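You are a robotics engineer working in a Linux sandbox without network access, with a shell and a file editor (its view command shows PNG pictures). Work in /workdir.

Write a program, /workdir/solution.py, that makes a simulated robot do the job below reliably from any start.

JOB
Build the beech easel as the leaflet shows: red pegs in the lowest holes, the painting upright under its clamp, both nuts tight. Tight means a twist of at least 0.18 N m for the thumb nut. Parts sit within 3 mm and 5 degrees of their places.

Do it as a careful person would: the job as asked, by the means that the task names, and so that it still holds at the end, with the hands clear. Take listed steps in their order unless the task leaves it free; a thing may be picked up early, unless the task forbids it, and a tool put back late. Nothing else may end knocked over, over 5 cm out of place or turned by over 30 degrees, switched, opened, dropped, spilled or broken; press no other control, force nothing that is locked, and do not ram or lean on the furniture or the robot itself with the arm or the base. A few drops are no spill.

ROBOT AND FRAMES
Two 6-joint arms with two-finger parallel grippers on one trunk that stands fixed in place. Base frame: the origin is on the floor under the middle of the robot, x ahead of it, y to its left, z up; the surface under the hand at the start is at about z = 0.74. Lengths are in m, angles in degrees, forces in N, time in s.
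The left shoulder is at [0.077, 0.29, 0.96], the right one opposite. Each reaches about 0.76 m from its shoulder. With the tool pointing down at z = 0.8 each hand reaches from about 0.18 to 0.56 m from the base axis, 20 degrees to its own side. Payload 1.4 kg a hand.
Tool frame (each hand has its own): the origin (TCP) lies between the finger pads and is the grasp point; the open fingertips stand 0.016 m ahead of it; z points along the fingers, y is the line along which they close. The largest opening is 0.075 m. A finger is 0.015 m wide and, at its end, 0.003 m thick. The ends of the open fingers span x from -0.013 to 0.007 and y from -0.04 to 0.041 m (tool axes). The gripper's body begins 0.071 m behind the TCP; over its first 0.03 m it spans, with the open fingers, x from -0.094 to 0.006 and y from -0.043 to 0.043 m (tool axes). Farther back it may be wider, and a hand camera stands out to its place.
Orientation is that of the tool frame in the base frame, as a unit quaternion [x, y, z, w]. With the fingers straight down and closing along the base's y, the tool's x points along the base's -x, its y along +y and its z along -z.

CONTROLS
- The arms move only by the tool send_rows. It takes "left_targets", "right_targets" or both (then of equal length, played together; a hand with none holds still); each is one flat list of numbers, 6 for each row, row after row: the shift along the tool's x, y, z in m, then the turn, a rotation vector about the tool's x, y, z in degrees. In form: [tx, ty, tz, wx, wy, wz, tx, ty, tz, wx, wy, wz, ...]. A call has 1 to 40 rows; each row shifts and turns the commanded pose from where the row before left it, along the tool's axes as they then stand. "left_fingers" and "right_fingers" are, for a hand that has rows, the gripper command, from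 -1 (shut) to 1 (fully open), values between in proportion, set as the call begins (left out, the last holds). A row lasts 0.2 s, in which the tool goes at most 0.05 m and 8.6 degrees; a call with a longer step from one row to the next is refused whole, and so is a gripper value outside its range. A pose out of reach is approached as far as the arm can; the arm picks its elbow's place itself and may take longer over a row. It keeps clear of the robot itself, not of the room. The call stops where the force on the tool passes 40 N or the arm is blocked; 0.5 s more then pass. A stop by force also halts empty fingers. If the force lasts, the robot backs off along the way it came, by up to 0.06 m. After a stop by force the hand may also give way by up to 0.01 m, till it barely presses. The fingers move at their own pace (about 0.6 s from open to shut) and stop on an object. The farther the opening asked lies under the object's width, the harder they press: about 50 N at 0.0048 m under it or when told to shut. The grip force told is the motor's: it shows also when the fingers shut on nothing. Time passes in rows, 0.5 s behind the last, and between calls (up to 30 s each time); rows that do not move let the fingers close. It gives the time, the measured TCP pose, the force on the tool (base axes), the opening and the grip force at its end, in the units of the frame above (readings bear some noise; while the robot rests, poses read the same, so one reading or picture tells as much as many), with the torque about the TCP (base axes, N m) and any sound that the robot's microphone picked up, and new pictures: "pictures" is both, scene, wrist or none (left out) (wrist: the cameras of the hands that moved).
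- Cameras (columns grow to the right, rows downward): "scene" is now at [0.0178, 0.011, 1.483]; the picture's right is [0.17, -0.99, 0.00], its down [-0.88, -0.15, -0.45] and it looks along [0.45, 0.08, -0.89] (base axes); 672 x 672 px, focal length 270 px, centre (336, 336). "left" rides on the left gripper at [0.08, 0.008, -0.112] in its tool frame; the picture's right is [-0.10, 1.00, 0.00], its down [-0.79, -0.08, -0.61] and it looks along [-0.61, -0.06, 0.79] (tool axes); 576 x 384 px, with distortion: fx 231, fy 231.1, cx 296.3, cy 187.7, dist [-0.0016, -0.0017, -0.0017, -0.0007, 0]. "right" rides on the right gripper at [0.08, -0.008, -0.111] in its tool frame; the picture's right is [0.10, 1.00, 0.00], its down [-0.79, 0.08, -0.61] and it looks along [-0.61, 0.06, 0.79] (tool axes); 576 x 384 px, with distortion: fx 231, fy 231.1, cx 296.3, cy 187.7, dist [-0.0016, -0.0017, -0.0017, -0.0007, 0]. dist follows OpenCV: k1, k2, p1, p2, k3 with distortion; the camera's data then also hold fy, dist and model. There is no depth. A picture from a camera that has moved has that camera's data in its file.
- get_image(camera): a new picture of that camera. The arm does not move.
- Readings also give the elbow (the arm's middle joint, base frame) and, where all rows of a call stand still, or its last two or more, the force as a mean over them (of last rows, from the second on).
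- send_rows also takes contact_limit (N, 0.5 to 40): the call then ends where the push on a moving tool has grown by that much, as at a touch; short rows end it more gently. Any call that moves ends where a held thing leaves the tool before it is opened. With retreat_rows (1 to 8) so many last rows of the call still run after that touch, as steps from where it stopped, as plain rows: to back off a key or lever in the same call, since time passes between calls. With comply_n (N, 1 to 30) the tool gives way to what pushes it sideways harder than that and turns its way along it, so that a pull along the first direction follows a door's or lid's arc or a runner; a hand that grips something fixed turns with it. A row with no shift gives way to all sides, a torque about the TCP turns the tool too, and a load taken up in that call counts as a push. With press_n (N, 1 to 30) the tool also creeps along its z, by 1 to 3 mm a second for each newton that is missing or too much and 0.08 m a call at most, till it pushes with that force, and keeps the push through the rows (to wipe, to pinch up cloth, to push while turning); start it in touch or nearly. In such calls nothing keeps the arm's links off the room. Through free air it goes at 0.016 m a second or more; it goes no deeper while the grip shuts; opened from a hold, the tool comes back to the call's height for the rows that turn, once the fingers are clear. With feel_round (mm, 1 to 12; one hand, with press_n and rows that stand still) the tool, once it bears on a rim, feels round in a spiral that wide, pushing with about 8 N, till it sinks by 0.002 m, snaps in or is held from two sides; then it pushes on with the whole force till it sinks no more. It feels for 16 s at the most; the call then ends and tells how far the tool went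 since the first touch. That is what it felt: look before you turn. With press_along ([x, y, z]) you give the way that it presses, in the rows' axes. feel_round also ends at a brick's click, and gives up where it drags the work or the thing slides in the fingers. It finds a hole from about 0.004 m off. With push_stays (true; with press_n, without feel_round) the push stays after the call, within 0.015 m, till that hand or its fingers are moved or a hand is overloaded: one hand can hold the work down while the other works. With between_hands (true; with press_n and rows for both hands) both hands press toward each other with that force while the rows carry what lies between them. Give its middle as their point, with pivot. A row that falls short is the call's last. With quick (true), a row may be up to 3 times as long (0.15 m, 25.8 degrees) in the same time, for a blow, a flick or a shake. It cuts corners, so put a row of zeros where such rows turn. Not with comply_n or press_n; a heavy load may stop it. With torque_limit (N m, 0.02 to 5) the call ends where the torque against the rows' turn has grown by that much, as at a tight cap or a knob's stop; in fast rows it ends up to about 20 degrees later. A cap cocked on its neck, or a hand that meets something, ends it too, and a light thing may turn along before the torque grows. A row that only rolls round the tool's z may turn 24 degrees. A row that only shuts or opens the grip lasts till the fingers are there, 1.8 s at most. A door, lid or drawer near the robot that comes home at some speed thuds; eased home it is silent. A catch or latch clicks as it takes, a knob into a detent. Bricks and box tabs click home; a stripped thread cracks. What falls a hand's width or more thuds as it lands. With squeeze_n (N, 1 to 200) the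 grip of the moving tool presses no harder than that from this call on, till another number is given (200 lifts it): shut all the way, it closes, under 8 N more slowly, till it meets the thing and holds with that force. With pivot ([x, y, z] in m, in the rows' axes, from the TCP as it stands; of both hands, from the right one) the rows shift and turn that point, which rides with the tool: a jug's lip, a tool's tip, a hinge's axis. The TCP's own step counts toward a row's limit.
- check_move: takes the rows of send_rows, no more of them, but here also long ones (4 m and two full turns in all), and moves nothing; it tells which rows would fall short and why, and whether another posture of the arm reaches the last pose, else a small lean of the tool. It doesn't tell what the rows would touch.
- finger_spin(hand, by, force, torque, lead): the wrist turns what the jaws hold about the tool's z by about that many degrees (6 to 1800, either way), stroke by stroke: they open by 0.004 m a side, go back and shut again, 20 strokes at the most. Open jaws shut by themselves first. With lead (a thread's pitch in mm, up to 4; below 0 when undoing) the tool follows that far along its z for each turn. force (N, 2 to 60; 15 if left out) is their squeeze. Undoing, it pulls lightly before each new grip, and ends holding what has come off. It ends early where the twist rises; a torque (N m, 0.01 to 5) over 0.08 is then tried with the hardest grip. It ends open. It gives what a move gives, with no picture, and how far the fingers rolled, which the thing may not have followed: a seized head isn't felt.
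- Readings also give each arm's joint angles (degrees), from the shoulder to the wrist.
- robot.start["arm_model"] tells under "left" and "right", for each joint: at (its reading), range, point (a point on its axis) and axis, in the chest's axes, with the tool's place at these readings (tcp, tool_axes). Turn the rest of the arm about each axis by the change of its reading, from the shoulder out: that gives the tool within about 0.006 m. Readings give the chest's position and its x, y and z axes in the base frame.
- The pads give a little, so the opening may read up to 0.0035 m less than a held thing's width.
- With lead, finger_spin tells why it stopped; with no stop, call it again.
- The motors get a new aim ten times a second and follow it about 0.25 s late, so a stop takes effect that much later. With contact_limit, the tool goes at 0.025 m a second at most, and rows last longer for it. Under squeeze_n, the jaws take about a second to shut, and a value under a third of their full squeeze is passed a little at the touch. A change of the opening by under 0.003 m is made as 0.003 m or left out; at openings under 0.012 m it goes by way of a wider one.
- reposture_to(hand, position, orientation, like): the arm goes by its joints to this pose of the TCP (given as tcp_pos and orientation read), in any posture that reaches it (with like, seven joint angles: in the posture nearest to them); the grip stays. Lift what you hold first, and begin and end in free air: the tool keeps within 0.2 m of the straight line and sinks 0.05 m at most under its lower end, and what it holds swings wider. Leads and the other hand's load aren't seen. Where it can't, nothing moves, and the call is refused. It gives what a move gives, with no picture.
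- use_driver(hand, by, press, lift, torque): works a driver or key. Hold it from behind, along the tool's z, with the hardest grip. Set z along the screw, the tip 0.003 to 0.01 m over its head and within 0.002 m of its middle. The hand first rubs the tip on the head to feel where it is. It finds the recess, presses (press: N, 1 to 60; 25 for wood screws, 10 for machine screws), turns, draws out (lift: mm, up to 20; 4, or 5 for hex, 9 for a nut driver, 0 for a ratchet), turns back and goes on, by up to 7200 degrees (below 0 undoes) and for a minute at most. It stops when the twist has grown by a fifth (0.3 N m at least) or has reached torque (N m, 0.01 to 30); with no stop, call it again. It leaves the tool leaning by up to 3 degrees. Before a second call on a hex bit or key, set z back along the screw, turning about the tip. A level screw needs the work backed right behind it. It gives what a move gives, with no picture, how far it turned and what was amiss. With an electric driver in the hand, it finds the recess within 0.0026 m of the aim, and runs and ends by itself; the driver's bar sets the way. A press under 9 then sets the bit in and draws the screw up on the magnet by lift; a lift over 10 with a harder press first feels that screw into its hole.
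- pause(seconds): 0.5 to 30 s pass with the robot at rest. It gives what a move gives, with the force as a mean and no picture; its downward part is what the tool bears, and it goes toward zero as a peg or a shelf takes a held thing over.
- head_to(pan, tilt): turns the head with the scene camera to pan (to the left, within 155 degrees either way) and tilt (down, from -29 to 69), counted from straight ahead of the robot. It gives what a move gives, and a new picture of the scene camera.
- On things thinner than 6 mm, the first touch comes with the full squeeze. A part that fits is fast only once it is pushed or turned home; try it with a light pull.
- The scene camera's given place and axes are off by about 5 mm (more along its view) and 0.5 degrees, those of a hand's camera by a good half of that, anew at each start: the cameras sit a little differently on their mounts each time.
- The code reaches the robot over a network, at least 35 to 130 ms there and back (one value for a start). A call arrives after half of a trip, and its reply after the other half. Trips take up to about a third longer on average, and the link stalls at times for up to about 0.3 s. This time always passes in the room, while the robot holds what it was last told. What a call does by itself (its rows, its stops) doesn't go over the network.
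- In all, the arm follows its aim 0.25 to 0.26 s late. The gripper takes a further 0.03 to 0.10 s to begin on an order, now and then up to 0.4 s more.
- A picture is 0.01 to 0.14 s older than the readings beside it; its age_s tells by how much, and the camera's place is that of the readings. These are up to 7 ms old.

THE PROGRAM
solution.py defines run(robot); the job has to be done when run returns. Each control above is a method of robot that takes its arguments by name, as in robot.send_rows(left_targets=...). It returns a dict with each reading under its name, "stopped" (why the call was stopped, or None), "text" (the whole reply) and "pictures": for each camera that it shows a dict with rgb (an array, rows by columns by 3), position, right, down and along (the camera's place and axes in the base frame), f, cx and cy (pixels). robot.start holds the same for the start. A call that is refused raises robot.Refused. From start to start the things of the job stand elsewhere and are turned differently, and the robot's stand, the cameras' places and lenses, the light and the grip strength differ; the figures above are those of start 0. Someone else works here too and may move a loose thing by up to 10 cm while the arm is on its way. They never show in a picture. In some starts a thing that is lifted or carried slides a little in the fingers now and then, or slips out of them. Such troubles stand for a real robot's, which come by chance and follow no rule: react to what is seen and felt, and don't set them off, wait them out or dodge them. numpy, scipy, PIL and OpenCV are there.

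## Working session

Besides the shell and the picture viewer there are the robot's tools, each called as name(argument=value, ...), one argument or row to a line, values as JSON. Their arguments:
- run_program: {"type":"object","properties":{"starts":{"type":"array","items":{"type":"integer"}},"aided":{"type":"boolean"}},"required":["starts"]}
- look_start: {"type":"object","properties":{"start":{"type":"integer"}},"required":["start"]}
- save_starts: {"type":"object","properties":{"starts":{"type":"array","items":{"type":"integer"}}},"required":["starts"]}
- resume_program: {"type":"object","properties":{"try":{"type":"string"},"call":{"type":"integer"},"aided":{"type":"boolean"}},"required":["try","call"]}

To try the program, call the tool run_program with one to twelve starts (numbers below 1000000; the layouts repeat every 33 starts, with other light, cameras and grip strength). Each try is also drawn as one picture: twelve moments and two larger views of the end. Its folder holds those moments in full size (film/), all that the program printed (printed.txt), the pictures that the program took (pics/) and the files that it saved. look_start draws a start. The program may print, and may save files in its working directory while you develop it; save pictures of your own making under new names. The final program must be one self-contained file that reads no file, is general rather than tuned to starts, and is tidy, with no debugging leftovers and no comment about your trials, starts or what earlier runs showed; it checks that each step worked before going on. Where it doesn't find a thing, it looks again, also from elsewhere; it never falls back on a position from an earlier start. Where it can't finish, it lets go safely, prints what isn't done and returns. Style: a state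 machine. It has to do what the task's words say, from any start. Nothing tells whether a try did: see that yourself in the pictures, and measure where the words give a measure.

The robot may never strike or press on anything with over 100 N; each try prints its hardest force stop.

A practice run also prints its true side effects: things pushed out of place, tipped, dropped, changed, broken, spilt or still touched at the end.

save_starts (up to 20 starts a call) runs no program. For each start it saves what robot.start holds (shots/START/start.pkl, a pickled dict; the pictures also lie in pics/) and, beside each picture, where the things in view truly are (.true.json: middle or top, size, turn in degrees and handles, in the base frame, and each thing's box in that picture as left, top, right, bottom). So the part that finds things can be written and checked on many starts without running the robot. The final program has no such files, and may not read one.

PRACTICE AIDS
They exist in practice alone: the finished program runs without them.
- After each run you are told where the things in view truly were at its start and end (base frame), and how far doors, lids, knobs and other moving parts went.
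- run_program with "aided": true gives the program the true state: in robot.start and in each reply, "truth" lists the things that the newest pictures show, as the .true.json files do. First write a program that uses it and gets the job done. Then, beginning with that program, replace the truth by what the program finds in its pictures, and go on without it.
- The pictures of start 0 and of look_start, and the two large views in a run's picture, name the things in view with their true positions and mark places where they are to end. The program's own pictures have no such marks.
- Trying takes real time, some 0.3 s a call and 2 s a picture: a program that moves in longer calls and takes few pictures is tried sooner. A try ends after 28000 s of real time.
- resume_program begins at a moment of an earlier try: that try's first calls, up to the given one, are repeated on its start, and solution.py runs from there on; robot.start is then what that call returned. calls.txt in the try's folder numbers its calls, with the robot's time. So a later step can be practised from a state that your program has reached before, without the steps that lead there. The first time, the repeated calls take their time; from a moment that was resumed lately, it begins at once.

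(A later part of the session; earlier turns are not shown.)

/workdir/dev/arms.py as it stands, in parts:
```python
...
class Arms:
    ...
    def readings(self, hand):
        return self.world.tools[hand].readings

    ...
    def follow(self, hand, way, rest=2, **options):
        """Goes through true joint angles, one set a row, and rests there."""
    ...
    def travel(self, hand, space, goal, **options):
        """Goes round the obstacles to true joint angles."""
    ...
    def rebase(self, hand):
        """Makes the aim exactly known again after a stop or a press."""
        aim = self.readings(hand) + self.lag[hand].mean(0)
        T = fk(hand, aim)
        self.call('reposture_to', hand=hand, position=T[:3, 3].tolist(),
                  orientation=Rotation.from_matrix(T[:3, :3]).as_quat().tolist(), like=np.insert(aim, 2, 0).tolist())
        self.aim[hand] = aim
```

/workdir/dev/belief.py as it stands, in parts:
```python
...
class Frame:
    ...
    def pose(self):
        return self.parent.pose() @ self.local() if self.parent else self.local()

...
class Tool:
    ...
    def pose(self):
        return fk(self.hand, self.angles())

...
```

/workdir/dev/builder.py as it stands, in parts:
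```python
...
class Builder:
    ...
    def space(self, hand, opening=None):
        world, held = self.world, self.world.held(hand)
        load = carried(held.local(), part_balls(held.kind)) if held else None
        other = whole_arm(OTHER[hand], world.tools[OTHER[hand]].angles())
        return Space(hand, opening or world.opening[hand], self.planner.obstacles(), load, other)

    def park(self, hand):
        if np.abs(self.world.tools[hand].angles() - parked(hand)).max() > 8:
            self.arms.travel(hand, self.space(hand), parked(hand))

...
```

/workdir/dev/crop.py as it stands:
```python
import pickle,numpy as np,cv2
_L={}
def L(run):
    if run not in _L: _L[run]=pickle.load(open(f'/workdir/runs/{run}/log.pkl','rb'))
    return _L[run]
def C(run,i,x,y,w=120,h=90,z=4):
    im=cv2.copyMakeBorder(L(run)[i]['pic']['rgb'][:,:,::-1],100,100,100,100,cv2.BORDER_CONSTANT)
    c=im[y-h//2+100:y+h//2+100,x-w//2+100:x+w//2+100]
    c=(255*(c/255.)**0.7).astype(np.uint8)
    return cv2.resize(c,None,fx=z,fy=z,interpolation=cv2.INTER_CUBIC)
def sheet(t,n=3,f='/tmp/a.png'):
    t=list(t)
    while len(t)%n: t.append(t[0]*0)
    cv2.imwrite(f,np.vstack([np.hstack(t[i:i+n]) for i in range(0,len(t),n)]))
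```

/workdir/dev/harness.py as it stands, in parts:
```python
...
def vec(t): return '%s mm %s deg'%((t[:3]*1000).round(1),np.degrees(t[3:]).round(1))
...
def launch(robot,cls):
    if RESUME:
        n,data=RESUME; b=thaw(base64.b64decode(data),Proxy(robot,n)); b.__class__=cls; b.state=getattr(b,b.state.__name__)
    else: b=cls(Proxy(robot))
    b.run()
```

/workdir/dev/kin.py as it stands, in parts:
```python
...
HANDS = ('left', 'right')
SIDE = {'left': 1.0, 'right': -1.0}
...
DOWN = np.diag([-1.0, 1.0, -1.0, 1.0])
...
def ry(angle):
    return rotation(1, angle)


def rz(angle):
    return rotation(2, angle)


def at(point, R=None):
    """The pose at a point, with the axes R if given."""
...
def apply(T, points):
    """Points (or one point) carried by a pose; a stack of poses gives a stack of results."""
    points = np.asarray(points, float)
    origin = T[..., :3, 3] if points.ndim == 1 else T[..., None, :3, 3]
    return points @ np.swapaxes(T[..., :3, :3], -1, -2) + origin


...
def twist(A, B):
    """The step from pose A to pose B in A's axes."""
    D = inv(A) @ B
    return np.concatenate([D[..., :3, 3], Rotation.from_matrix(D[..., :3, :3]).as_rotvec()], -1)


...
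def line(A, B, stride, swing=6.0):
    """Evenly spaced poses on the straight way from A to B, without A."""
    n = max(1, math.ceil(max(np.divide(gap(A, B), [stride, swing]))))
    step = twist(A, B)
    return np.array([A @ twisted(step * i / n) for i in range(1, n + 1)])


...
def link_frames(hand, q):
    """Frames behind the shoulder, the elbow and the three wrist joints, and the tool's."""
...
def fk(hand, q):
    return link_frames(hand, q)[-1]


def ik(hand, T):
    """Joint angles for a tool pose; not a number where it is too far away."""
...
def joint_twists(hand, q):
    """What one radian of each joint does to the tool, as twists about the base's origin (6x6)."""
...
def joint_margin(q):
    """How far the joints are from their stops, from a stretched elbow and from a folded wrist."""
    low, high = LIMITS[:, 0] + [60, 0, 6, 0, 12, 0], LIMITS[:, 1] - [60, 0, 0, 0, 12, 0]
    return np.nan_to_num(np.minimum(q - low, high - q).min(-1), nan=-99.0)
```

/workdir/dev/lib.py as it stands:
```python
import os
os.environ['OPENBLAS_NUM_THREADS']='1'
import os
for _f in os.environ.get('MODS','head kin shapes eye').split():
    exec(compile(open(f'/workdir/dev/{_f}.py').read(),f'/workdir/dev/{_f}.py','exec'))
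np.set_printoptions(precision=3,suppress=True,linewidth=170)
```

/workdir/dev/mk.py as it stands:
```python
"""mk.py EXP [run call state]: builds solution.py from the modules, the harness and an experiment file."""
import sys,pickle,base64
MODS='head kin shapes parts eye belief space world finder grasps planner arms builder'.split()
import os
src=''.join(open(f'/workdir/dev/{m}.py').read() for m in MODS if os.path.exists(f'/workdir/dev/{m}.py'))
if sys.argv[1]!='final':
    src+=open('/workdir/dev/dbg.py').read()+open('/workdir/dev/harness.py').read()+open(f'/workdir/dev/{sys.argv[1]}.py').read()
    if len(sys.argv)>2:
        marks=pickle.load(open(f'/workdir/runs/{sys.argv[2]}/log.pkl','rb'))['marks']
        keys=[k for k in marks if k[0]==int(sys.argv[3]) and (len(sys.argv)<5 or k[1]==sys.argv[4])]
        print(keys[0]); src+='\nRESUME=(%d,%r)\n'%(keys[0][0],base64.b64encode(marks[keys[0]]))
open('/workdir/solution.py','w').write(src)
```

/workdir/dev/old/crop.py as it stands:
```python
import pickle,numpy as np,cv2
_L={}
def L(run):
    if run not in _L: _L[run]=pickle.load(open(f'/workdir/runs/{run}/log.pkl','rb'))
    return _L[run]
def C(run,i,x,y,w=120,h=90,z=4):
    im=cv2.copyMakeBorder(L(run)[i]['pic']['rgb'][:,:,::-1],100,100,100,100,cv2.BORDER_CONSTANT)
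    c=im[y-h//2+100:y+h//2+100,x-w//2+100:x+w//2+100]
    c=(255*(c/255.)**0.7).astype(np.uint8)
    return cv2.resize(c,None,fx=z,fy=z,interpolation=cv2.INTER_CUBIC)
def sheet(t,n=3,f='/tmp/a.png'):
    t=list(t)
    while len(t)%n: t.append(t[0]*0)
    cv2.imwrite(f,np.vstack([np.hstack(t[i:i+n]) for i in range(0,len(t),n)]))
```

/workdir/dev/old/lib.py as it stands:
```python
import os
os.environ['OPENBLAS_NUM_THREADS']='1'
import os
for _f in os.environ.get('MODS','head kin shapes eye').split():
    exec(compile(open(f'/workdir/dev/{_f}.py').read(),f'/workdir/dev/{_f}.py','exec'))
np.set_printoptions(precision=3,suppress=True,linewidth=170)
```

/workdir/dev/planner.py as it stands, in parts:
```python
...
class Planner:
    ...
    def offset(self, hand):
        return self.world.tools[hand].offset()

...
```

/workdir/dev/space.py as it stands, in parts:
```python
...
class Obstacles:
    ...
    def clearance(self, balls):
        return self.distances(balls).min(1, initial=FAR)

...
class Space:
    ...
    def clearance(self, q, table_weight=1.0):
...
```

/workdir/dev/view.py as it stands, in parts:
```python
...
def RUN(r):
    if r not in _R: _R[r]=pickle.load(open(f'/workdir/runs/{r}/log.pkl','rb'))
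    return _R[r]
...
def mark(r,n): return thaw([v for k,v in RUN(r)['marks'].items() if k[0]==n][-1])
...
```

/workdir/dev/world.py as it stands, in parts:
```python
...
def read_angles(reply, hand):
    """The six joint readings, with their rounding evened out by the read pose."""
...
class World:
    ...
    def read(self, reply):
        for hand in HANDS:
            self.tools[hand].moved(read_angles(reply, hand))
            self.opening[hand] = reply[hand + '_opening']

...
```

View /tmp/a.png

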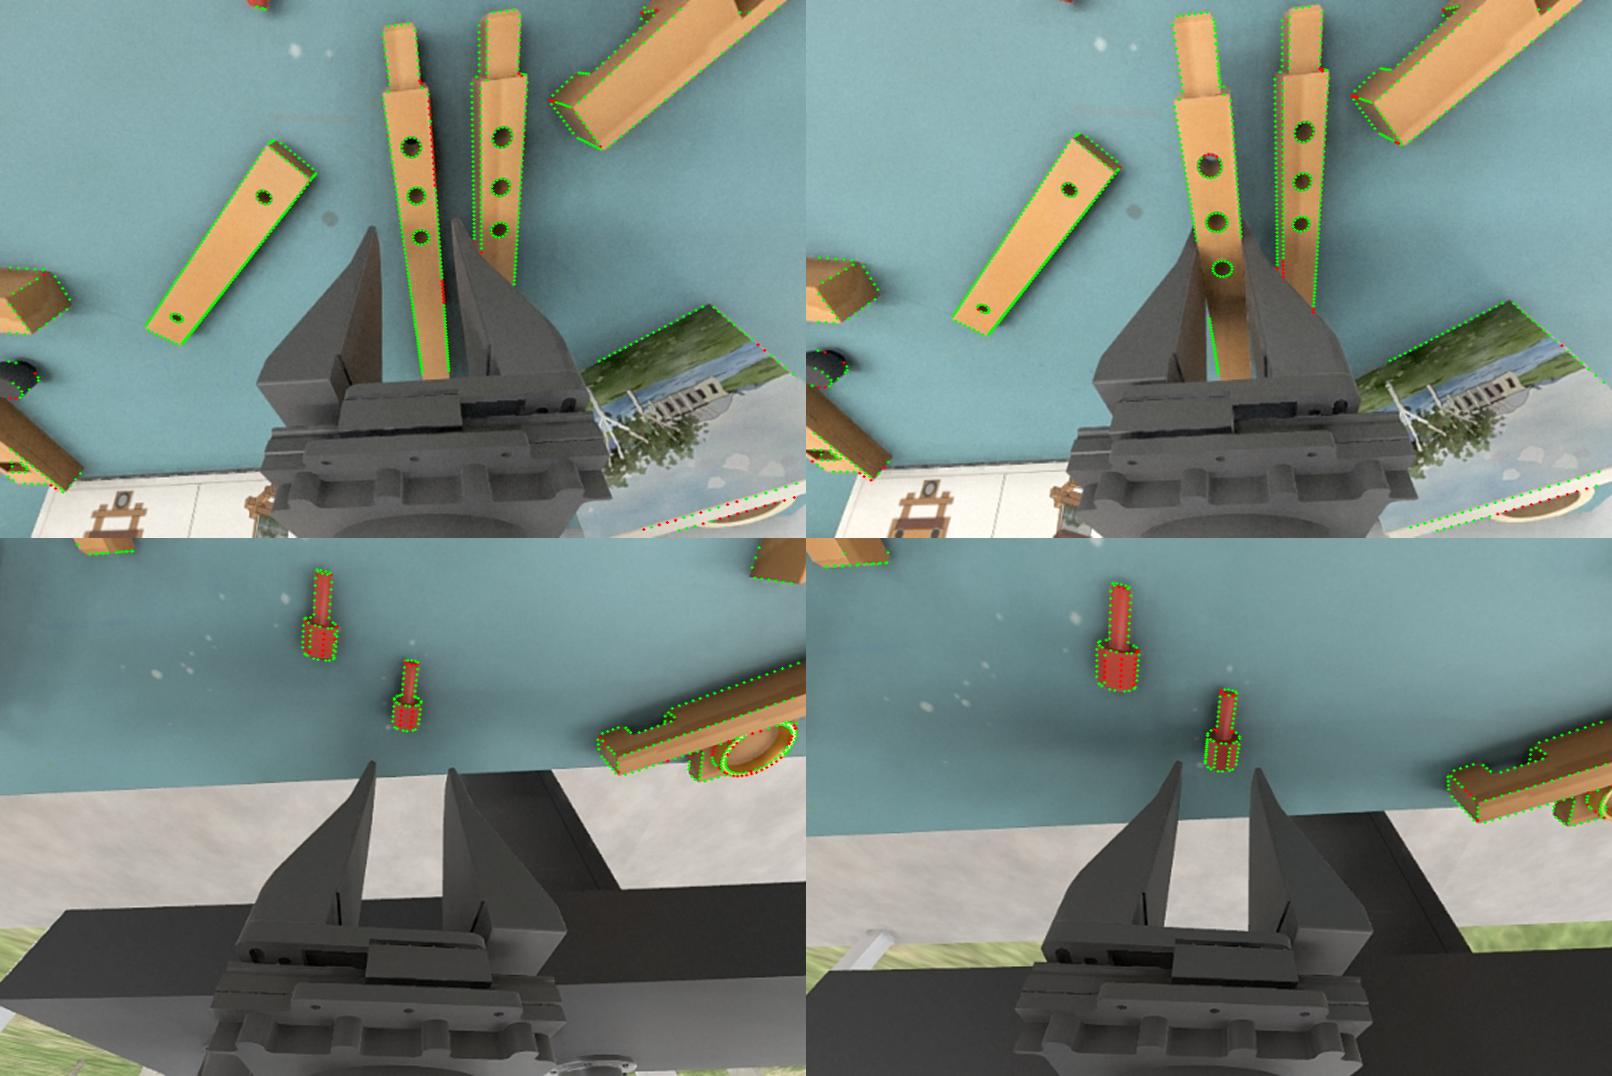

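```bash
cd /workdir/dev; python3 - <<'E'
from view import *
b=mark('013_start0',18); m=b.move; t=b.world.tools['right']
g=m.part.pose()@m.grasp.poses
print('want q',ik('right',g)-t.offset())
for n,c,kw,r in RUN('013_start0')['log'][-4:]:
    q=read_angles(r,'right'); T=fk('right',q+t.offset()); print(n,q,T[:3,3]*1000,vec(twist(g,T)), len(kw.get('right_targets',[]))//6)
print(b.arms.aim)
print(np.array(RUN('013_start0')['log'][-2][2]['right_targets']).reshape(-1,6)*[1000,1000,1000,1,1,1])
E
```

```text
want q [ 69.646  63.983  55.715  58.616  91.162 -99.461]
17 [  68.392   59.806   47.416   72.016   88.917 -101.287] [289.509 155.025 828.313] [  3.7   3.1 -69.3] mm [-0.4 -2.4 -0.6] deg 18
18 [ 69.322  62.036  53.109  62.891  90.672 -99.793] [288.502 160.223 786.135] [  1.9  -1.9 -27.1] mm [ 0.4 -0.4 -0. ] deg 6
19 [ 69.57   63.47   55.155  58.855  91.1   -99.684] [288.228 162.132 765.776] [ 1.3 -3.7 -6.8] mm [ 0.8  0.1 -0.1] deg 8
20 [ 69.589  62.733  55.511  57.983  91.375 -99.682] [290.351 165.823 770.987] [  2.8  -7.7 -12. ] mm [ 2.   0.6 -0.2] deg 2
{'left': array([-70.181,   4.887,  93.756,  83.966,  88.3  ,   0.471]), 'right': array([ 69.562,  61.589,  53.851,  62.369,  90.989, -99.469])}
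[[ -2.106   3.072  16.896  -1.107   0.667  -0.054]
 [ -1.077   1.119   4.986  -0.17    0.217  -0.001]
 [ -0.229   0.132   5.649   0.      0.      0.   ]
 [ -0.228   0.131   5.649   0.      0.      0.   ]
 [ -0.228   0.13    5.649   0.      0.      0.   ]
 [  0.      0.      0.      0.      0.      0.   ]
 [  0.      0.      0.      0.      0.      0.   ]
 [  2.312  -4.283 -14.107   1.248  -0.718  -0.093]]
```

```bash
cd /workdir; cat > dev/e2.py <<'E'
class E(Aided):
    def survey(self):
        w=self.world; A=self.arms; rng=np.random.default_rng(int(w.tools['left'].readings[1]*1000)); data=[]
        for h in HANDS: A.rebase(h); self.park(h)
        for h in HANDS:
            for n in range(16):
                while True:
                    T=at([rng.uniform(0.22,0.56),SIDE[h]*rng.uniform(-0.15,0.5),rng.uniform(0.9,1.03)])@rz(rng.uniform(-180,180))@ry(rng.uniform(-40,40))@DOWN
                    q=ik(h,T)
                    if joint_margin(q)>8 and self.space(h).clearance(q[None])[0]>0.04: break
                for k in range(4):
                    q0=A.readings(h)
                    if k==0: A.travel(h,self.space(h),q)
                    else:
                        q=q+rng.choice([-1,1],6)*rng.uniform(0.5,2.5,6); A.follow(h,np.linspace(A.readings(h),q,4)[1:])
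                    lead=np.where(q>q0,A.lag[h][1],A.lag[h][0])
                    data.append((h,k,q0,q,q+lead,A.readings(h)))
            self.park(h)
        pickle.dump(data,open('lag.pkl','wb'))
def run(robot): launch(robot,E)
E
python3 dev/mk.py e2
```

```text
(no output)
```

run_program(
  starts=[0,2,17,19],
)

```text
start 0: the program ran to its end; ended at 386 s after 137 calls; force stops 0; side effects: none; picture: runs/014_start0/film.png
truly, at the start (base frame, m): easel sill middle [0.465, -0.088, 0.754], turned 79.0 degrees; easel foot middle [0.364, 0.382, 0.754], turned -140.0 degrees; easel foot middle [0.373, -0.097, 0.754], turned -171.0 degrees; dipper rail middle [0.264, -0.058, 0.754], turned -69.0 degrees; dipper cup middle [0.3, -0.282, 0.757], turned -91.0 degrees; easel upright middle [0.495, 0.245, 0.752], turned -91.0 degrees; ledge peg middle [0.3, 0.157, 0.748], turned -100.0 degrees; easel upright middle [0.496, 0.285, 0.752], turned -90.0 degrees; ledge peg middle [0.343, 0.198, 0.748], turned -107.0 degrees; easel ledge middle [0.613, -0.152, 0.751], turned 174.0 degrees; small canvas painting middle [0.595, 0.383, 0.79], turned -51.0 degrees; canvas clamp middle [0.425, -0.281, 0.751], turned -1.0 degrees; head rail middle [0.471, 0.126, 0.746], turned 130.0 degrees; thumb nut middle [0.552, -0.073, 0.749], turned -55.0 degrees; thumb nut middle [0.545, -0.253, 0.749], turned -137.0 degrees
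truly, at the end (base frame, m): easel sill middle [0.465, -0.088, 0.754], turned 79.0 degrees; easel foot middle [0.364, 0.382, 0.754], turned -140.0 degrees; easel foot middle [0.373, -0.097, 0.754], turned -171.0 degrees; dipper rail middle [0.264, -0.058, 0.754], turned -69.0 degrees; dipper cup middle [0.3, -0.282, 0.757], turned -91.0 degrees; easel upright middle [0.495, 0.245, 0.752], turned -91.0 degrees; ledge peg middle [0.3, 0.157, 0.748], turned -100.0 degrees; easel upright middle [0.496, 0.285, 0.752], turned -90.0 degrees; ledge peg middle [0.343, 0.198, 0.748], turned -107.0 degrees; easel ledge middle [0.613, -0.152, 0.751], turned 174.0 degrees; small canvas painting middle [0.595, 0.383, 0.79], turned -51.0 degrees; canvas clamp middle [0.425, -0.281, 0.751], turned -1.0 degrees; head rail middle [0.471, 0.126, 0.746], turned 130.0 degrees; thumb nut middle [0.552, -0.073, 0.749], turned -55.0 degrees; thumb nut middle [0.545, -0.253, 0.749], turned -137.0 degrees
#0 0s survey

start 2: the program ran to its end; ended at 385 s after 140 calls; force stops 0; side effects: none; picture: runs/014_start2/film.png
truly, at the start (base frame, m): easel sill middle [0.667, -0.086, 0.754], turned 103.0 degrees; easel foot middle [0.543, 0.064, 0.754], turned -77.0 degrees; easel foot middle [0.528, -0.103, 0.754], turned -16.0 degrees; dipper rail middle [0.415, -0.105, 0.754], turned -83.0 degrees; dipper cup middle [0.473, -0.386, 0.757], turned -108.0 degrees; easel upright middle [0.602, 0.128, 0.752], turned -87.0 degrees; ledge peg middle [0.407, 0.046, 0.748], turned -115.0 degrees; easel upright middle [0.536, 0.182, 0.752], turned -91.0 degrees; ledge peg middle [0.394, 0.095, 0.748], turned -66.0 degrees; easel ledge middle [0.481, -0.257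, 0.751], turned -169.0 degrees; small canvas painting middle [0.653, 0.321, 0.79], turned -17.0 degrees; canvas clamp middle [0.59, -0.369, 0.751], turned 175.0 degrees; head rail middle [0.597, 0.244, 0.746], turned -174.0 degrees; thumb nut middle [0.398, -0.365, 0.749], turned 171.0 degrees; thumb nut middle [0.566, -0.456, 0.749], turned -68.0 degrees
truly, at the end (base frame, m): easel sill middle [0.667, -0.086, 0.754], turned 103.0 degrees; easel foot middle [0.543, 0.064, 0.754], turned -77.0 degrees; easel foot middle [0.528, -0.103, 0.754], turned -16.0 degrees; dipper rail middle [0.415, -0.105, 0.754], turned -83.0 degrees; dipper cup middle [0.473, -0.386, 0.757], turned -108.0 degrees; easel upright middle [0.602, 0.128, 0.752], turned -87.0 degrees; ledge peg middle [0.407, 0.046, 0.748], turned -115.0 degrees; easel upright middle [0.536, 0.182, 0.752], turned -91.0 degrees; ledge peg middle [0.394, 0.095, 0.748], turned -66.0 degrees; easel ledge middle [0.481, -0.257, 0.751], turned -169.0 degrees; small canvas painting middle [0.653, 0.321, 0.79], turned -17.0 degrees; canvas clamp middle [0.59, -0.369, 0.751], turned 175.0 degrees; head rail middle [0.597, 0.244, 0.746], turned -174.0 degrees; thumb nut middle [0.398, -0.365, 0.749], turned 171.0 degrees; thumb nut middle [0.566, -0.456, 0.749], turned -68.0 degrees
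#0 0s survey

start 17: the program ran to its end; ended at 378 s after 134 calls; force stops 0; side effects: none; picture: runs/014_start17/film.png
truly, at the start (base frame, m): easel sill middle [0.509, 0.05, 0.754], turned 23.0 degrees; easel foot middle [0.667, -0.053, 0.754], turned -176.0 degrees; easel foot middle [0.532, -0.166, 0.754], turned 86.0 degrees; dipper rail middle [0.462, -0.09, 0.754], turned -175.0 degrees; dipper cup middle [0.426, -0.26, 0.757], turned -149.0 degrees; easel upright middle [0.558, 0.161, 0.752], turned -107.0 degrees; ledge peg middle [0.357, 0.106, 0.748], turned -97.0 degrees; easel upright middle [0.553, 0.266, 0.752], turned -96.0 degrees; ledge peg middle [0.394, 0.264, 0.748], turned -82.0 degrees; easel ledge middle [0.555, -0.245, 0.751], turned 0.0 degrees; small canvas painting middle [0.691, 0.378, 0.79], turned -14.0 degrees; canvas clamp middle [0.568, -0.399, 0.751], turned 1.0 degrees; head rail middle [0.443, 0.398, 0.746], turned 125.0 degrees; thumb nut middle [0.444, -0.379, 0.749], turned -43.0 degrees; thumb nut middle [0.337, -0.078, 0.749], turned -137.0 degrees
truly, at the end (base frame, m): easel sill middle [0.509, 0.05, 0.754], turned 23.0 degrees; easel foot middle [0.667, -0.053, 0.754], turned -176.0 degrees; easel foot middle [0.532, -0.166, 0.754], turned 86.0 degrees; dipper rail middle [0.462, -0.09, 0.754], turned -175.0 degrees; dipper cup middle [0.426, -0.26, 0.757], turned -149.0 degrees; easel upright middle [0.558, 0.161, 0.752], turned -107.0 degrees; ledge peg middle [0.357, 0.106, 0.748], turned -97.0 degrees; easel upright middle [0.553, 0.266, 0.752], turned -96.0 degrees; ledge peg middle [0.394, 0.264, 0.748], turned -82.0 degrees; easel ledge middle [0.555, -0.245, 0.751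], turned 0.0 degrees; small canvas painting middle [0.691, 0.378, 0.79], turned -14.0 degrees; canvas clamp middle [0.568, -0.399, 0.751], turned 1.0 degrees; head rail middle [0.443, 0.398, 0.746], turned 125.0 degrees; thumb nut middle [0.444, -0.379, 0.749], turned -43.0 degrees; thumb nut middle [0.337, -0.078, 0.749], turned -137.0 degrees
#0 0s survey

start 19: the program ran to its end; ended at 368 s after 137 calls; force stops 0; side effects: none; picture: runs/014_start19/film.png
truly, at the start (base frame, m): easel sill middle [0.684, -0.163, 0.754], turned 88.0 degrees; easel foot middle [0.637, 0.407, 0.754], turned -71.0 degrees; easel foot middle [0.317, -0.088, 0.754], turned 11.0 degrees; dipper rail middle [0.459, -0.109, 0.754], turned -22.0 degrees; dipper cup middle [0.429, 0.097, 0.757], turned 136.0 degrees; easel upright middle [0.604, 0.073, 0.752], turned -65.0 degrees; ledge peg middle [0.326, 0.087, 0.748], turned -71.0 degrees; easel upright middle [0.585, 0.177, 0.752], turned -82.0 degrees; ledge peg middle [0.385, 0.032, 0.748], turned -60.0 degrees; easel ledge middle [0.541, -0.268, 0.751], turned -2.0 degrees; small canvas painting middle [0.67, 0.271, 0.79], turned 3.0 degrees; canvas clamp middle [0.699, -0.422, 0.751], turned -93.0 degrees; head rail middle [0.418, 0.242, 0.746], turned -6.0 degrees; thumb nut middle [0.321, -0.222, 0.749], turned -119.0 degrees; thumb nut middle [0.453, -0.389, 0.749], turned 178.0 degrees
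truly, at the end (base frame, m): easel sill middle [0.684, -0.163, 0.754], turned 88.0 degrees; easel foot middle [0.637, 0.407, 0.754], turned -71.0 degrees; easel foot middle [0.317, -0.088, 0.754], turned 11.0 degrees; dipper rail middle [0.459, -0.109, 0.754], turned -22.0 degrees; dipper cup middle [0.429, 0.097, 0.757], turned 136.0 degrees; easel upright middle [0.604, 0.073, 0.752], turned -65.0 degrees; ledge peg middle [0.326, 0.087, 0.748], turned -71.0 degrees; easel upright middle [0.585, 0.177, 0.752], turned -82.0 degrees; ledge peg middle [0.385, 0.032, 0.748], turned -60.0 degrees; easel ledge middle [0.541, -0.268, 0.751], turned -2.0 degrees; small canvas painting middle [0.67, 0.271, 0.79], turned 3.0 degrees; canvas clamp middle [0.699, -0.422, 0.751], turned -93.0 degrees; head rail middle [0.418, 0.242, 0.746], turned -6.0 degrees; thumb nut middle [0.321, -0.222, 0.749], turned -119.0 degrees; thumb nut middle [0.453, -0.389, 0.749], turned 178.0 degrees
#0 0s survey
```

```bash
cd /workdir/dev; cat > t_lag.py <<'E'
from view import *
np.set_printoptions(precision=2,suppress=True,linewidth=200)
def loads(h,q):
    F=link_frames(h,q); J=joint_twists(h,q)
    pts=[(apply(F[0],[0,0,0.132]),1.3,2),(apply(F[1],[-0.05,0,0.12]),1.0,3),(apply(F[2],[-0.04,0,0.06]),0.45,4),(apply(F[3],[0,0,0]),0.4,5),(apply(F[5],[-0.03,0,-0.09]),0.85,6)]
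    t=np.zeros(6)
    for p,m,n in pts:
        v=J[:3]+np.cross(J[3:].T,p).T
        t[:n]+=9.81*m*v[2,:n]
    return t
for s in (0,2,17,19):
    D=pickle.load(open(f'/workdir/runs/014_start{s}/lag.pkl','rb'))
    for h in HANDS:
        d=[x for x in D if x[0]==h and x[1]>0]
        G=np.array([loads(h,x[5]) for x in d]); L=np.array([x[4]-x[5] for x in d]); W=np.array([np.sign(x[3]-x[2]) for x in d]); M=np.array([abs(x[5]-x[2]) for x in d])
        out=[]
        for j in range(6):
            k=M[:,j]>0.7
            A=np.c_[np.ones(len(d)),G[:,j],W[:,j],W[:,j]*abs(G[:,j])][k]
            c=np.linalg.lstsq(np.vstack([A,np.eye(4)*0.01]),np.r_[L[k,j],np.zeros(4)],rcond=None)[0]
            out.append('%s %.2f'%(c,(A@c-L[k,j]).std()))
        print(s,h[0],' | '.join(out))
print(G.min(0),G.max(0))
E
python3 t_lag.py
```

```text
0 l [-0.01  0.    0.49  0.  ] 0.12 | [-0.12  0.    0.59  0.11] 0.20 | [1.77 0.32 0.57 0.07] 0.30 | [-0.21  0.11  1.41  0.11] 0.19 | [-0.04 -0.16  1.01 -0.39] 0.10 | [-0.04  8.18  0.86 -7.78] 0.11
0 r [0.12 0.   0.53 0.  ] 0.10 | [-0.24  0.01  0.68  0.1 ] 0.17 | [-0.87 -0.13 -0.08  0.18] 0.31 | [ 0.15  0.4   1.05 -0.06] 0.21 | [ 0.04  0.04  1.27 -0.27] 0.12 | [ 0.1  -9.39  0.75 -9.46] 0.15
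2 l [-0.07  0.    0.49  0.  ] 0.08 | [-0.03  0.01  0.52  0.12] 0.16 | [-0.19  0.01 -0.62  0.28] 0.23 | [0.04 0.04 1.3  0.21] 0.16 | [-0.03 -0.    0.99  0.11] 0.10 | [-0.1   7.72  0.85 -3.4 ] 0.11
2 r [-0.07  0.    0.52  0.  ] 0.11 | [-0.01  0.01  0.56  0.11] 0.16 | [-1.17 -0.12  0.56  0.1 ] 0.23 | [0.07 0.15 1.22 0.23] 0.15 | [-0.02  0.22  1.37 -0.13] 0.11 | [-0.03 -4.19  0.74 -4.48] 0.14
17 l [0.06 0.   0.44 0.  ] 0.10 | [-0.05  0.02  0.75  0.09] 0.22 | [ 0.26  0.06 -0.82  0.29] 0.30 | [0.01 0.1  1.1  0.13] 0.23 | [ 0.04 -0.03  1.08  0.31] 0.10 | [ 0.05 -2.9   0.95  1.46] 0.11
17 r [0.02 0.   0.48 0.  ] 0.12 | [-0.06  0.01  0.59  0.1 ] 0.17 | [-1.21 -0.18  0.17  0.13] 0.23 | [0.04 0.21 1.21 0.04] 0.18 | [-0.01 -0.19  1.28 -0.72] 0.14 | [-0.07 -3.3   0.84 15.65] 0.18
19 l [0.1  0.   0.43 0.  ] 0.15 | [-0.09  0.    0.49  0.13] 0.18 | [ 1.02  0.22 -2.05  0.54] 0.32 | [-0.    0.08  1.06 -0.07] 0.23 | [ 0.08 -0.04  1.31 -0.09] 0.09 | [0.22 3.43 0.69 7.2 ] 0.19
19 r [-0.02  0.    0.59  0.  ] 0.16 | [-0.06  0.01  0.4   0.12] 0.19 | [ 1.2   0.28 -0.54  0.27] 0.21 | [ 0.24 -0.04  1.45 -0.23] 0.17 | [ 0.02  0.19  1.1  -0.06] 0.10 | [-0.03 -7.14  0.87 -4.37] 0.18
[  0.   -10.89  -6.18  -0.81  -0.46  -0.02] [ 0.   -3.49 -4.71  0.45  0.49  0.02]
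```

```bash
cd /workdir/dev; cat > t_lag2.py <<'E'
exec(open('t_lag.py').read().split('for s in')[0])
D=sum([pickle.load(open(f'/workdir/runs/014_start{s}/lag.pkl','rb')) for s in (0,2,17,19)],[])
im=np.full((900,1500,3),255,np.uint8)
for j in range(6):
    ox,oy=(j%3)*500+20,(j//3)*450+430
    for v in np.arange(0,2.6,0.5): cv2.line(im,(ox,int(oy-v*160)),(ox+460,int(oy-v*160)),(200,200,200)); cv2.putText(im,str(v),(ox-18,int(oy-v*160)),0,0.4,(0,0,0))
    for v in range(5): cv2.line(im,(ox+v*100,oy),(ox+v*100,oy-400),(200,200,200))
    for h,k,q0,q,aim,r in D:
        w=np.sign(q-q0)[j]; lag=(aim-r)[j]*w; mv=abs(r-q0)[j]
        if j==1: lag-=0.11*(abs(loads(h,r)[1])-7)
        x=mv if k else 4+np.random.rand()*0.5
        cv2.circle(im,(int(ox+x*100),int(oy-lag*160)),2,(255,0,0) if w>0 else (0,0,255),-1)
cv2.imwrite('/tmp/a.png',im)
E
python3 t_lag2.py
```

```text
(no output)
```

View /tmp/a.png

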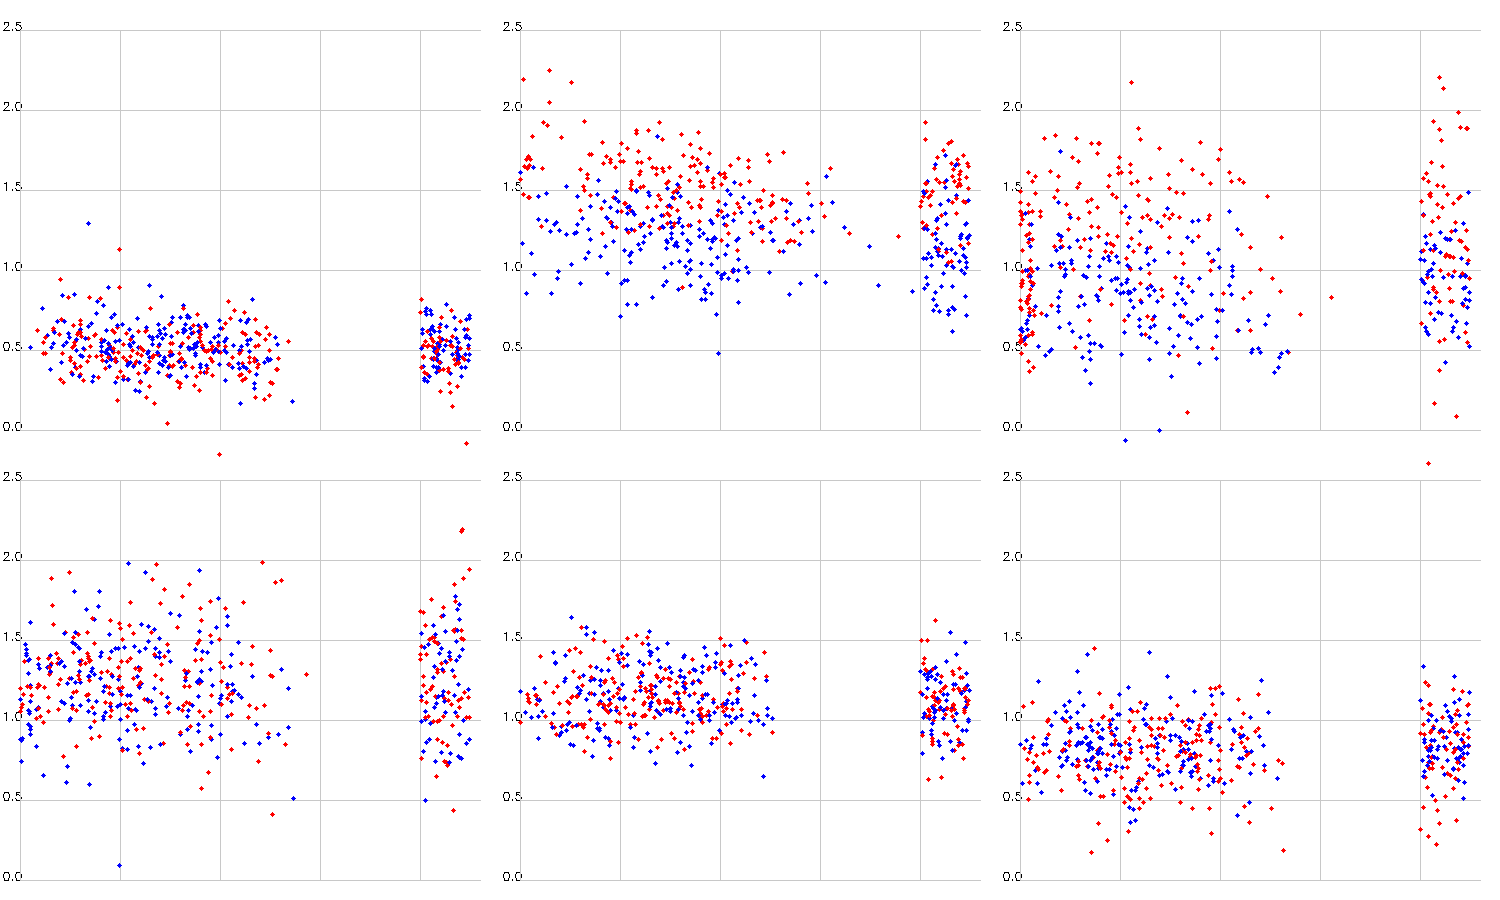

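```bash
cd /workdir/dev; cat > t_lag3.py <<'E'
exec(open('t_lag.py').read().split('for s in')[0])
D=sum([pickle.load(open(f'/workdir/runs/014_start{s}/lag.pkl','rb')) for s in (0,2,17,19)],[])
for j in range(6):
    same=[];opp=[]
    for g in range(0,len(D),4):
        v=[(np.sign(q-q0)[j],(aim-r)[j]*np.sign(q-q0)[j]) for h,k,q0,q,aim,r in D[g:g+4] if abs(r-q0)[j]>0.5 and k>0]
        for a,b in itertools.combinations(v,2): (same if a[0]==b[0] else opp).append((a[1],b[1]) if a[0]>0 else (b[1],a[1]))
    same,opp=np.array(same),np.array(opp)
    print(j+1,'same dir: sd %.2f diff/sqrt2 %.2f'%(same.std(),np.diff(same).std()/1.41),' opposite: corr %.2f'%np.corrcoef(opp.T)[0,1],'centre sd %.2f width sd %.2f'%(np.diff(opp).std()/2,opp.sum(1).std()/2))
for h,k,q0,q,aim,r in D[:48]: print(h[0],k,r.round(1),(r-q0).round(1),(aim-r).round(2))
E
python3 t_lag3.py
```

```text
1 same dir: sd 0.15 diff/sqrt2 0.09  opposite: corr -0.50 centre sd 0.13 width sd 0.08
2 same dir: sd 0.38 diff/sqrt2 0.16  opposite: corr 0.55 centre sd 0.16 width sd 0.30
3 same dir: sd 0.41 diff/sqrt2 0.22  opposite: corr -0.18 centre sd 0.26 width sd 0.22
4 same dir: sd 0.28 diff/sqrt2 0.19  opposite: corr -0.12 centre sd 0.21 width sd 0.19
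5 same dir: sd 0.19 diff/sqrt2 0.11  opposite: corr 0.38 centre sd 0.10 width sd 0.14
6 same dir: sd 0.21 diff/sqrt2 0.13  opposite: corr -0.32 centre sd 0.17 width sd 0.12
l 0 [-68.7  -1.7 113.   72.6  75.   72.9] [  1.3  -3.8  16.   -6.8 -15.5  72.9] [ 0.54 -1.39  1.11 -1.57 -0.81  1.11]
l 1 [-67.    0.3 114.9  72.8  76.6  72.7] [ 1.7  2.   2.   0.2  1.6 -0.2] [ 0.51  1.42  0.58  0.65  0.8  -0.78]
l 2 [-68.6   3.  116.   73.3  75.5  71.8] [-1.6  2.7  1.1  0.5 -1.1 -1. ] [-0.3   1.12  0.92  1.23 -0.97 -0.68]
l 3 [-69.2   1.  116.   72.2  73.5  70. ] [-0.6 -2.   0.  -1.1 -2.  -1.8] [-0.4  -1.42 -0.93 -1.59 -0.88 -0.77]
l 0 [ 51.4  -4.5 112.2  71.2 107.6 -91.7] [ 120.6   -5.5   -3.8   -1.    34.1 -161.7] [ 0.36 -0.9  -0.89 -1.1   0.86 -0.73]
l 1 [ 52.6  -2.5 110.8  69.6 108.3 -93.5] [ 1.2  2.  -1.4 -1.6  0.7 -1.8] [ 0.25  0.8  -0.88 -1.77  0.77 -0.94]
l 2 [ 54.1  -5.4 110.9  67.5 107.  -95.7] [ 1.5 -2.9  0.1 -2.1 -1.3 -2.2] [ 0.34 -1.26  0.9  -1.7  -1.02 -0.96]
l 3 [ 55.9  -6.8 112.   66.2 108.9 -94.6] [ 1.8 -1.4  1.1 -1.3  1.9  1.1] [ 0.36 -1.4   1.03 -1.55  0.86  0.45]
l 0 [-12.8  27.7  60.5  75.6  74.7 -43.2] [-68.8  34.5 -51.5   9.4 -34.2  51.5] [-0.57  1.51 -1.12  1.19 -1.07  0.69]
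l 1 [-11.3  29.6  58.3  75.8  72.3 -41.4] [ 1.5  1.9 -2.2  0.2 -2.4  1.7] [ 0.47  1.25 -0.82 -1.38 -1.03  0.79]
l 2 [-12.9  29.   58.6  76.3  71.3 -40.5] [-1.6 -0.6  0.3  0.5 -1.   0.9] [-0.61 -2.26  0.72  1.   -0.99  0.93]
l 3 [-15.3  26.1  59.1  78.5  70.1 -39.4] [-2.5 -2.9  0.5  2.2 -1.2  1.1] [-0.56 -1.82  1.06  1.16 -0.88  0.8 ]
l 0 [-12.7  12.5 104.2  66.6  86.6  43.4] [  2.6 -13.6  45.1 -11.9  16.5  82.8] [ 0.34 -1.37  0.99 -1.7   0.94  0.82]
l 1 [-10.4  11.4 105.   64.3  88.3  42.3] [ 2.3 -1.1  0.9 -2.2  1.7 -1.1] [ 0.26 -1.55  1.16 -1.74  0.83 -0.99]
l 2 [-11.5  10.4 106.1  64.3  90.   40.5] [-1.1 -0.9  1.1 -0.   1.7 -1.8] [-0.41 -1.45  1.02 -1.2   1.16 -0.7 ]
l 3 [-13.3   8.5 106.   65.3  89.5  38.6] [-1.8 -1.9 -0.1  1.  -0.5 -1.9] [-0.56 -1.49 -1.01  1.   -1.14 -1.1 ]
l 0 [ 42.4  29.2  62.9  72.1  70.9 -49. ] [ 55.7  20.7 -43.1   6.8 -18.6 -87.6] [ 0.39  1.24 -0.8   1.06 -0.91 -0.92]
l 1 [ 40.8  28.3  63.1  73.   73.3 -51.2] [-1.6 -0.9  0.2  0.9  2.4 -2.2] [-0.43 -2.04  1.01  1.04  0.99 -1.04]
l 2 [ 40.3  26.4  63.5  72.3  71.5 -50.9] [-0.5 -1.9  0.4 -0.7 -1.8  0.3] [-0.43 -1.92  1.21 -1.55 -1.02  0.97]
l 3 [ 40.9  25.5  63.6  73.3  69.9 -51.2] [ 0.6 -0.9  0.1  1.  -1.6 -0.3] [ 0.5  -1.98 -0.84  1.1  -1.06 -0.8 ]
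l 0 [58.7 44.4 56.9 76.9 89.9 -0.3] [17.8 18.9 -6.7  3.6 20.  50.9] [ 0.63  1.13 -0.08  0.99  1.01  0.86]
l 1 [60.8 44.1 56.3 76.3 89.1  0.4] [ 2.1 -0.3 -0.6 -0.6 -0.8  0.7] [ 0.41 -2.56 -0.83 -1.37 -1.1   0.81]
l 2 [62.1 42.9 56.5 74.5 87.6  2.8] [ 1.3 -1.2  0.2 -1.8 -1.5  2.4] [ 0.58 -2.18  0.52 -1.7  -0.92  0.9 ]
l 3 [60.9 40.4 57.  71.6 88.4  4.3] [-1.2 -2.5  0.5 -2.9  0.7  1.5] [-0.49 -1.79  0.67 -1.28  0.87  0.87]
l 0 [ 29.8  -4.8  97.4  73.   86.5 -15.3] [-31.1 -45.2  40.4   1.4  -1.9 -19.6] [-0.68 -1.26  1.04  1.27 -1.03 -0.91]
l 1 [ 30.7  -2.1  98.5  74.7  88.7 -17.5] [ 0.9  2.7  1.1  1.7  2.2 -2.2] [ 0.4   0.67  1.4   0.94  1.03 -1.13]
l 2 [ 33.1  -4.7 100.7  76.5  88.1 -19.7] [ 2.4 -2.6  2.2  1.8 -0.6 -2.2] [ 0.43 -1.22  1.25  1.15 -0.97 -0.91]
l 3 [ 35.4  -2.9 102.4  78.2  88.6 -21.3] [ 2.4  1.8  1.7  1.7  0.5 -1.7] [ 0.34  1.02  1.3   1.02  0.93 -0.97]
l 0 [ -7.3  -5.4 106.7  61.8  89.2  -5.3] [-42.8  -2.5   4.3 -16.4   0.7  16. ] [-0.58 -1.23  1.2  -1.65 -1.62  0.87]
l 1 [ -8.7  -7.9 108.8  63.   87.4  -6.6] [-1.4 -2.5  2.1  1.2 -1.9 -1.3] [-0.52 -1.16  1.02  1.23 -1.03 -0.75]
l 2 [-10.2  -6.4 108.2  63.5  86.4  -5.8] [-1.5  1.5 -0.6  0.6 -1.   0.8] [-0.48  1.08 -1.32  1.24 -0.99  0.89]
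l 3 [-11.1  -9.  108.3  63.4  85.2  -7.1] [-0.9 -2.6  0.1 -0.2 -1.3 -1.3] [-0.53 -1.48  1.   -1.2  -1.03 -0.84]
l 0 [  32.2   37.9   63.9   73.4  106.  -105.5] [ 43.3  46.9 -44.4  10.   20.8 -98.4] [ 0.49  1.45 -0.73  0.91  0.93 -0.93]
l 1 [  30.6   36.6   63.    72.3  105.3 -103.6] [-1.6 -1.3 -0.9 -1.1 -0.6  1.9] [-0.63 -2.14 -1.11 -1.74 -0.97  0.62]
l 2 [  28.7   35.6   60.4   70.9  106.7 -104.6] [-1.9 -1.  -2.6 -1.4  1.4 -1.1] [-0.49 -2.12 -0.86 -1.73  0.73 -0.86]
l 3 [  29.9   33.8   62.    69.2  105.2 -106.4] [ 1.2 -1.8  1.6 -1.7 -1.5 -1.8] [ 0.48 -2.09  0.71 -1.85 -0.88 -1.01]
l 0 [-21.8 -18.4 114.4  62.5  77.8 -29.5] [-51.7 -52.2  52.4  -6.7 -27.4  76.9] [-0.44 -1.15  1.29 -1.74 -0.85  1.01]
l 1 [-23.7 -16.5 113.7  62.6  76.4 -27.9] [-2.   1.9 -0.7  0.1 -1.4  1.6] [-0.5   0.82 -1.12  1.06 -1.11  0.81]
l 2 [-24.8 -18.7 112.1  63.8  76.8 -27.2] [-1.1 -2.2 -1.6  1.2  0.4  0.7] [-0.44 -0.72 -1.48  1.33  0.9   0.83]
l 3 [-23.7 -15.6 111.9  65.5  78.9 -28.9] [ 1.1  3.1 -0.1  1.8  2.1 -1.7] [ 0.55  1.06 -0.75  1.44  0.98 -0.77]
l 0 [-42.5  10.7 101.8  66.6  81.6 107.8] [-18.8  26.3 -10.1   1.1   2.7 136.7] [-0.38  1.22 -1.3  -2.18  0.86  0.93]
l 1 [-43.1   8.9 100.4  64.   83.6 106. ] [-0.6 -1.8 -1.4 -2.6  2.  -1.8] [-0.6  -1.55 -0.84 -1.87  0.94 -0.87]
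l 2 [-42.8  11.4  99.3  62.6  85.5 106.8] [ 0.3  2.5 -1.1 -1.4  1.9  0.8] [ 0.59  1.25 -1.07 -1.97  1.05  0.7 ]
l 3 [-44.1  12.4 100.4  61.3  85.2 108.9] [-1.3  1.   1.1 -1.3 -0.3  2.1] [-0.46  1.5   0.86 -1.88 -0.95  0.93]
l 0 [ -0.6  47.   50.7  75.5  74.5 -66.3] [  43.5   34.6  -49.7   14.2  -10.7 -175.3] [ 0.56  2.11 -1.89  1.42 -0.76 -0.84]
l 1 [ -2.1  47.1  49.5  74.6  75.3 -64.6] [-1.5  0.1 -1.2 -0.9  0.8  1.8] [-0.49 -2.02 -1.89 -1.31  0.95  0.71]
l 2 [ -0.1  45.3  47.6  74.5  77.6 -62.9] [ 2.  -1.8 -1.9 -0.1  2.3  1.7] [ 0.41 -1.99 -1.    1.12  1.04  0.76]
l 3 [ -2.   43.7  47.4  75.3  79.7 -61.6] [-1.9 -1.6 -0.2  0.7  2.1  1.3] [-0.45 -1.42 -1.82  1.63  1.1   0.7 ]
```

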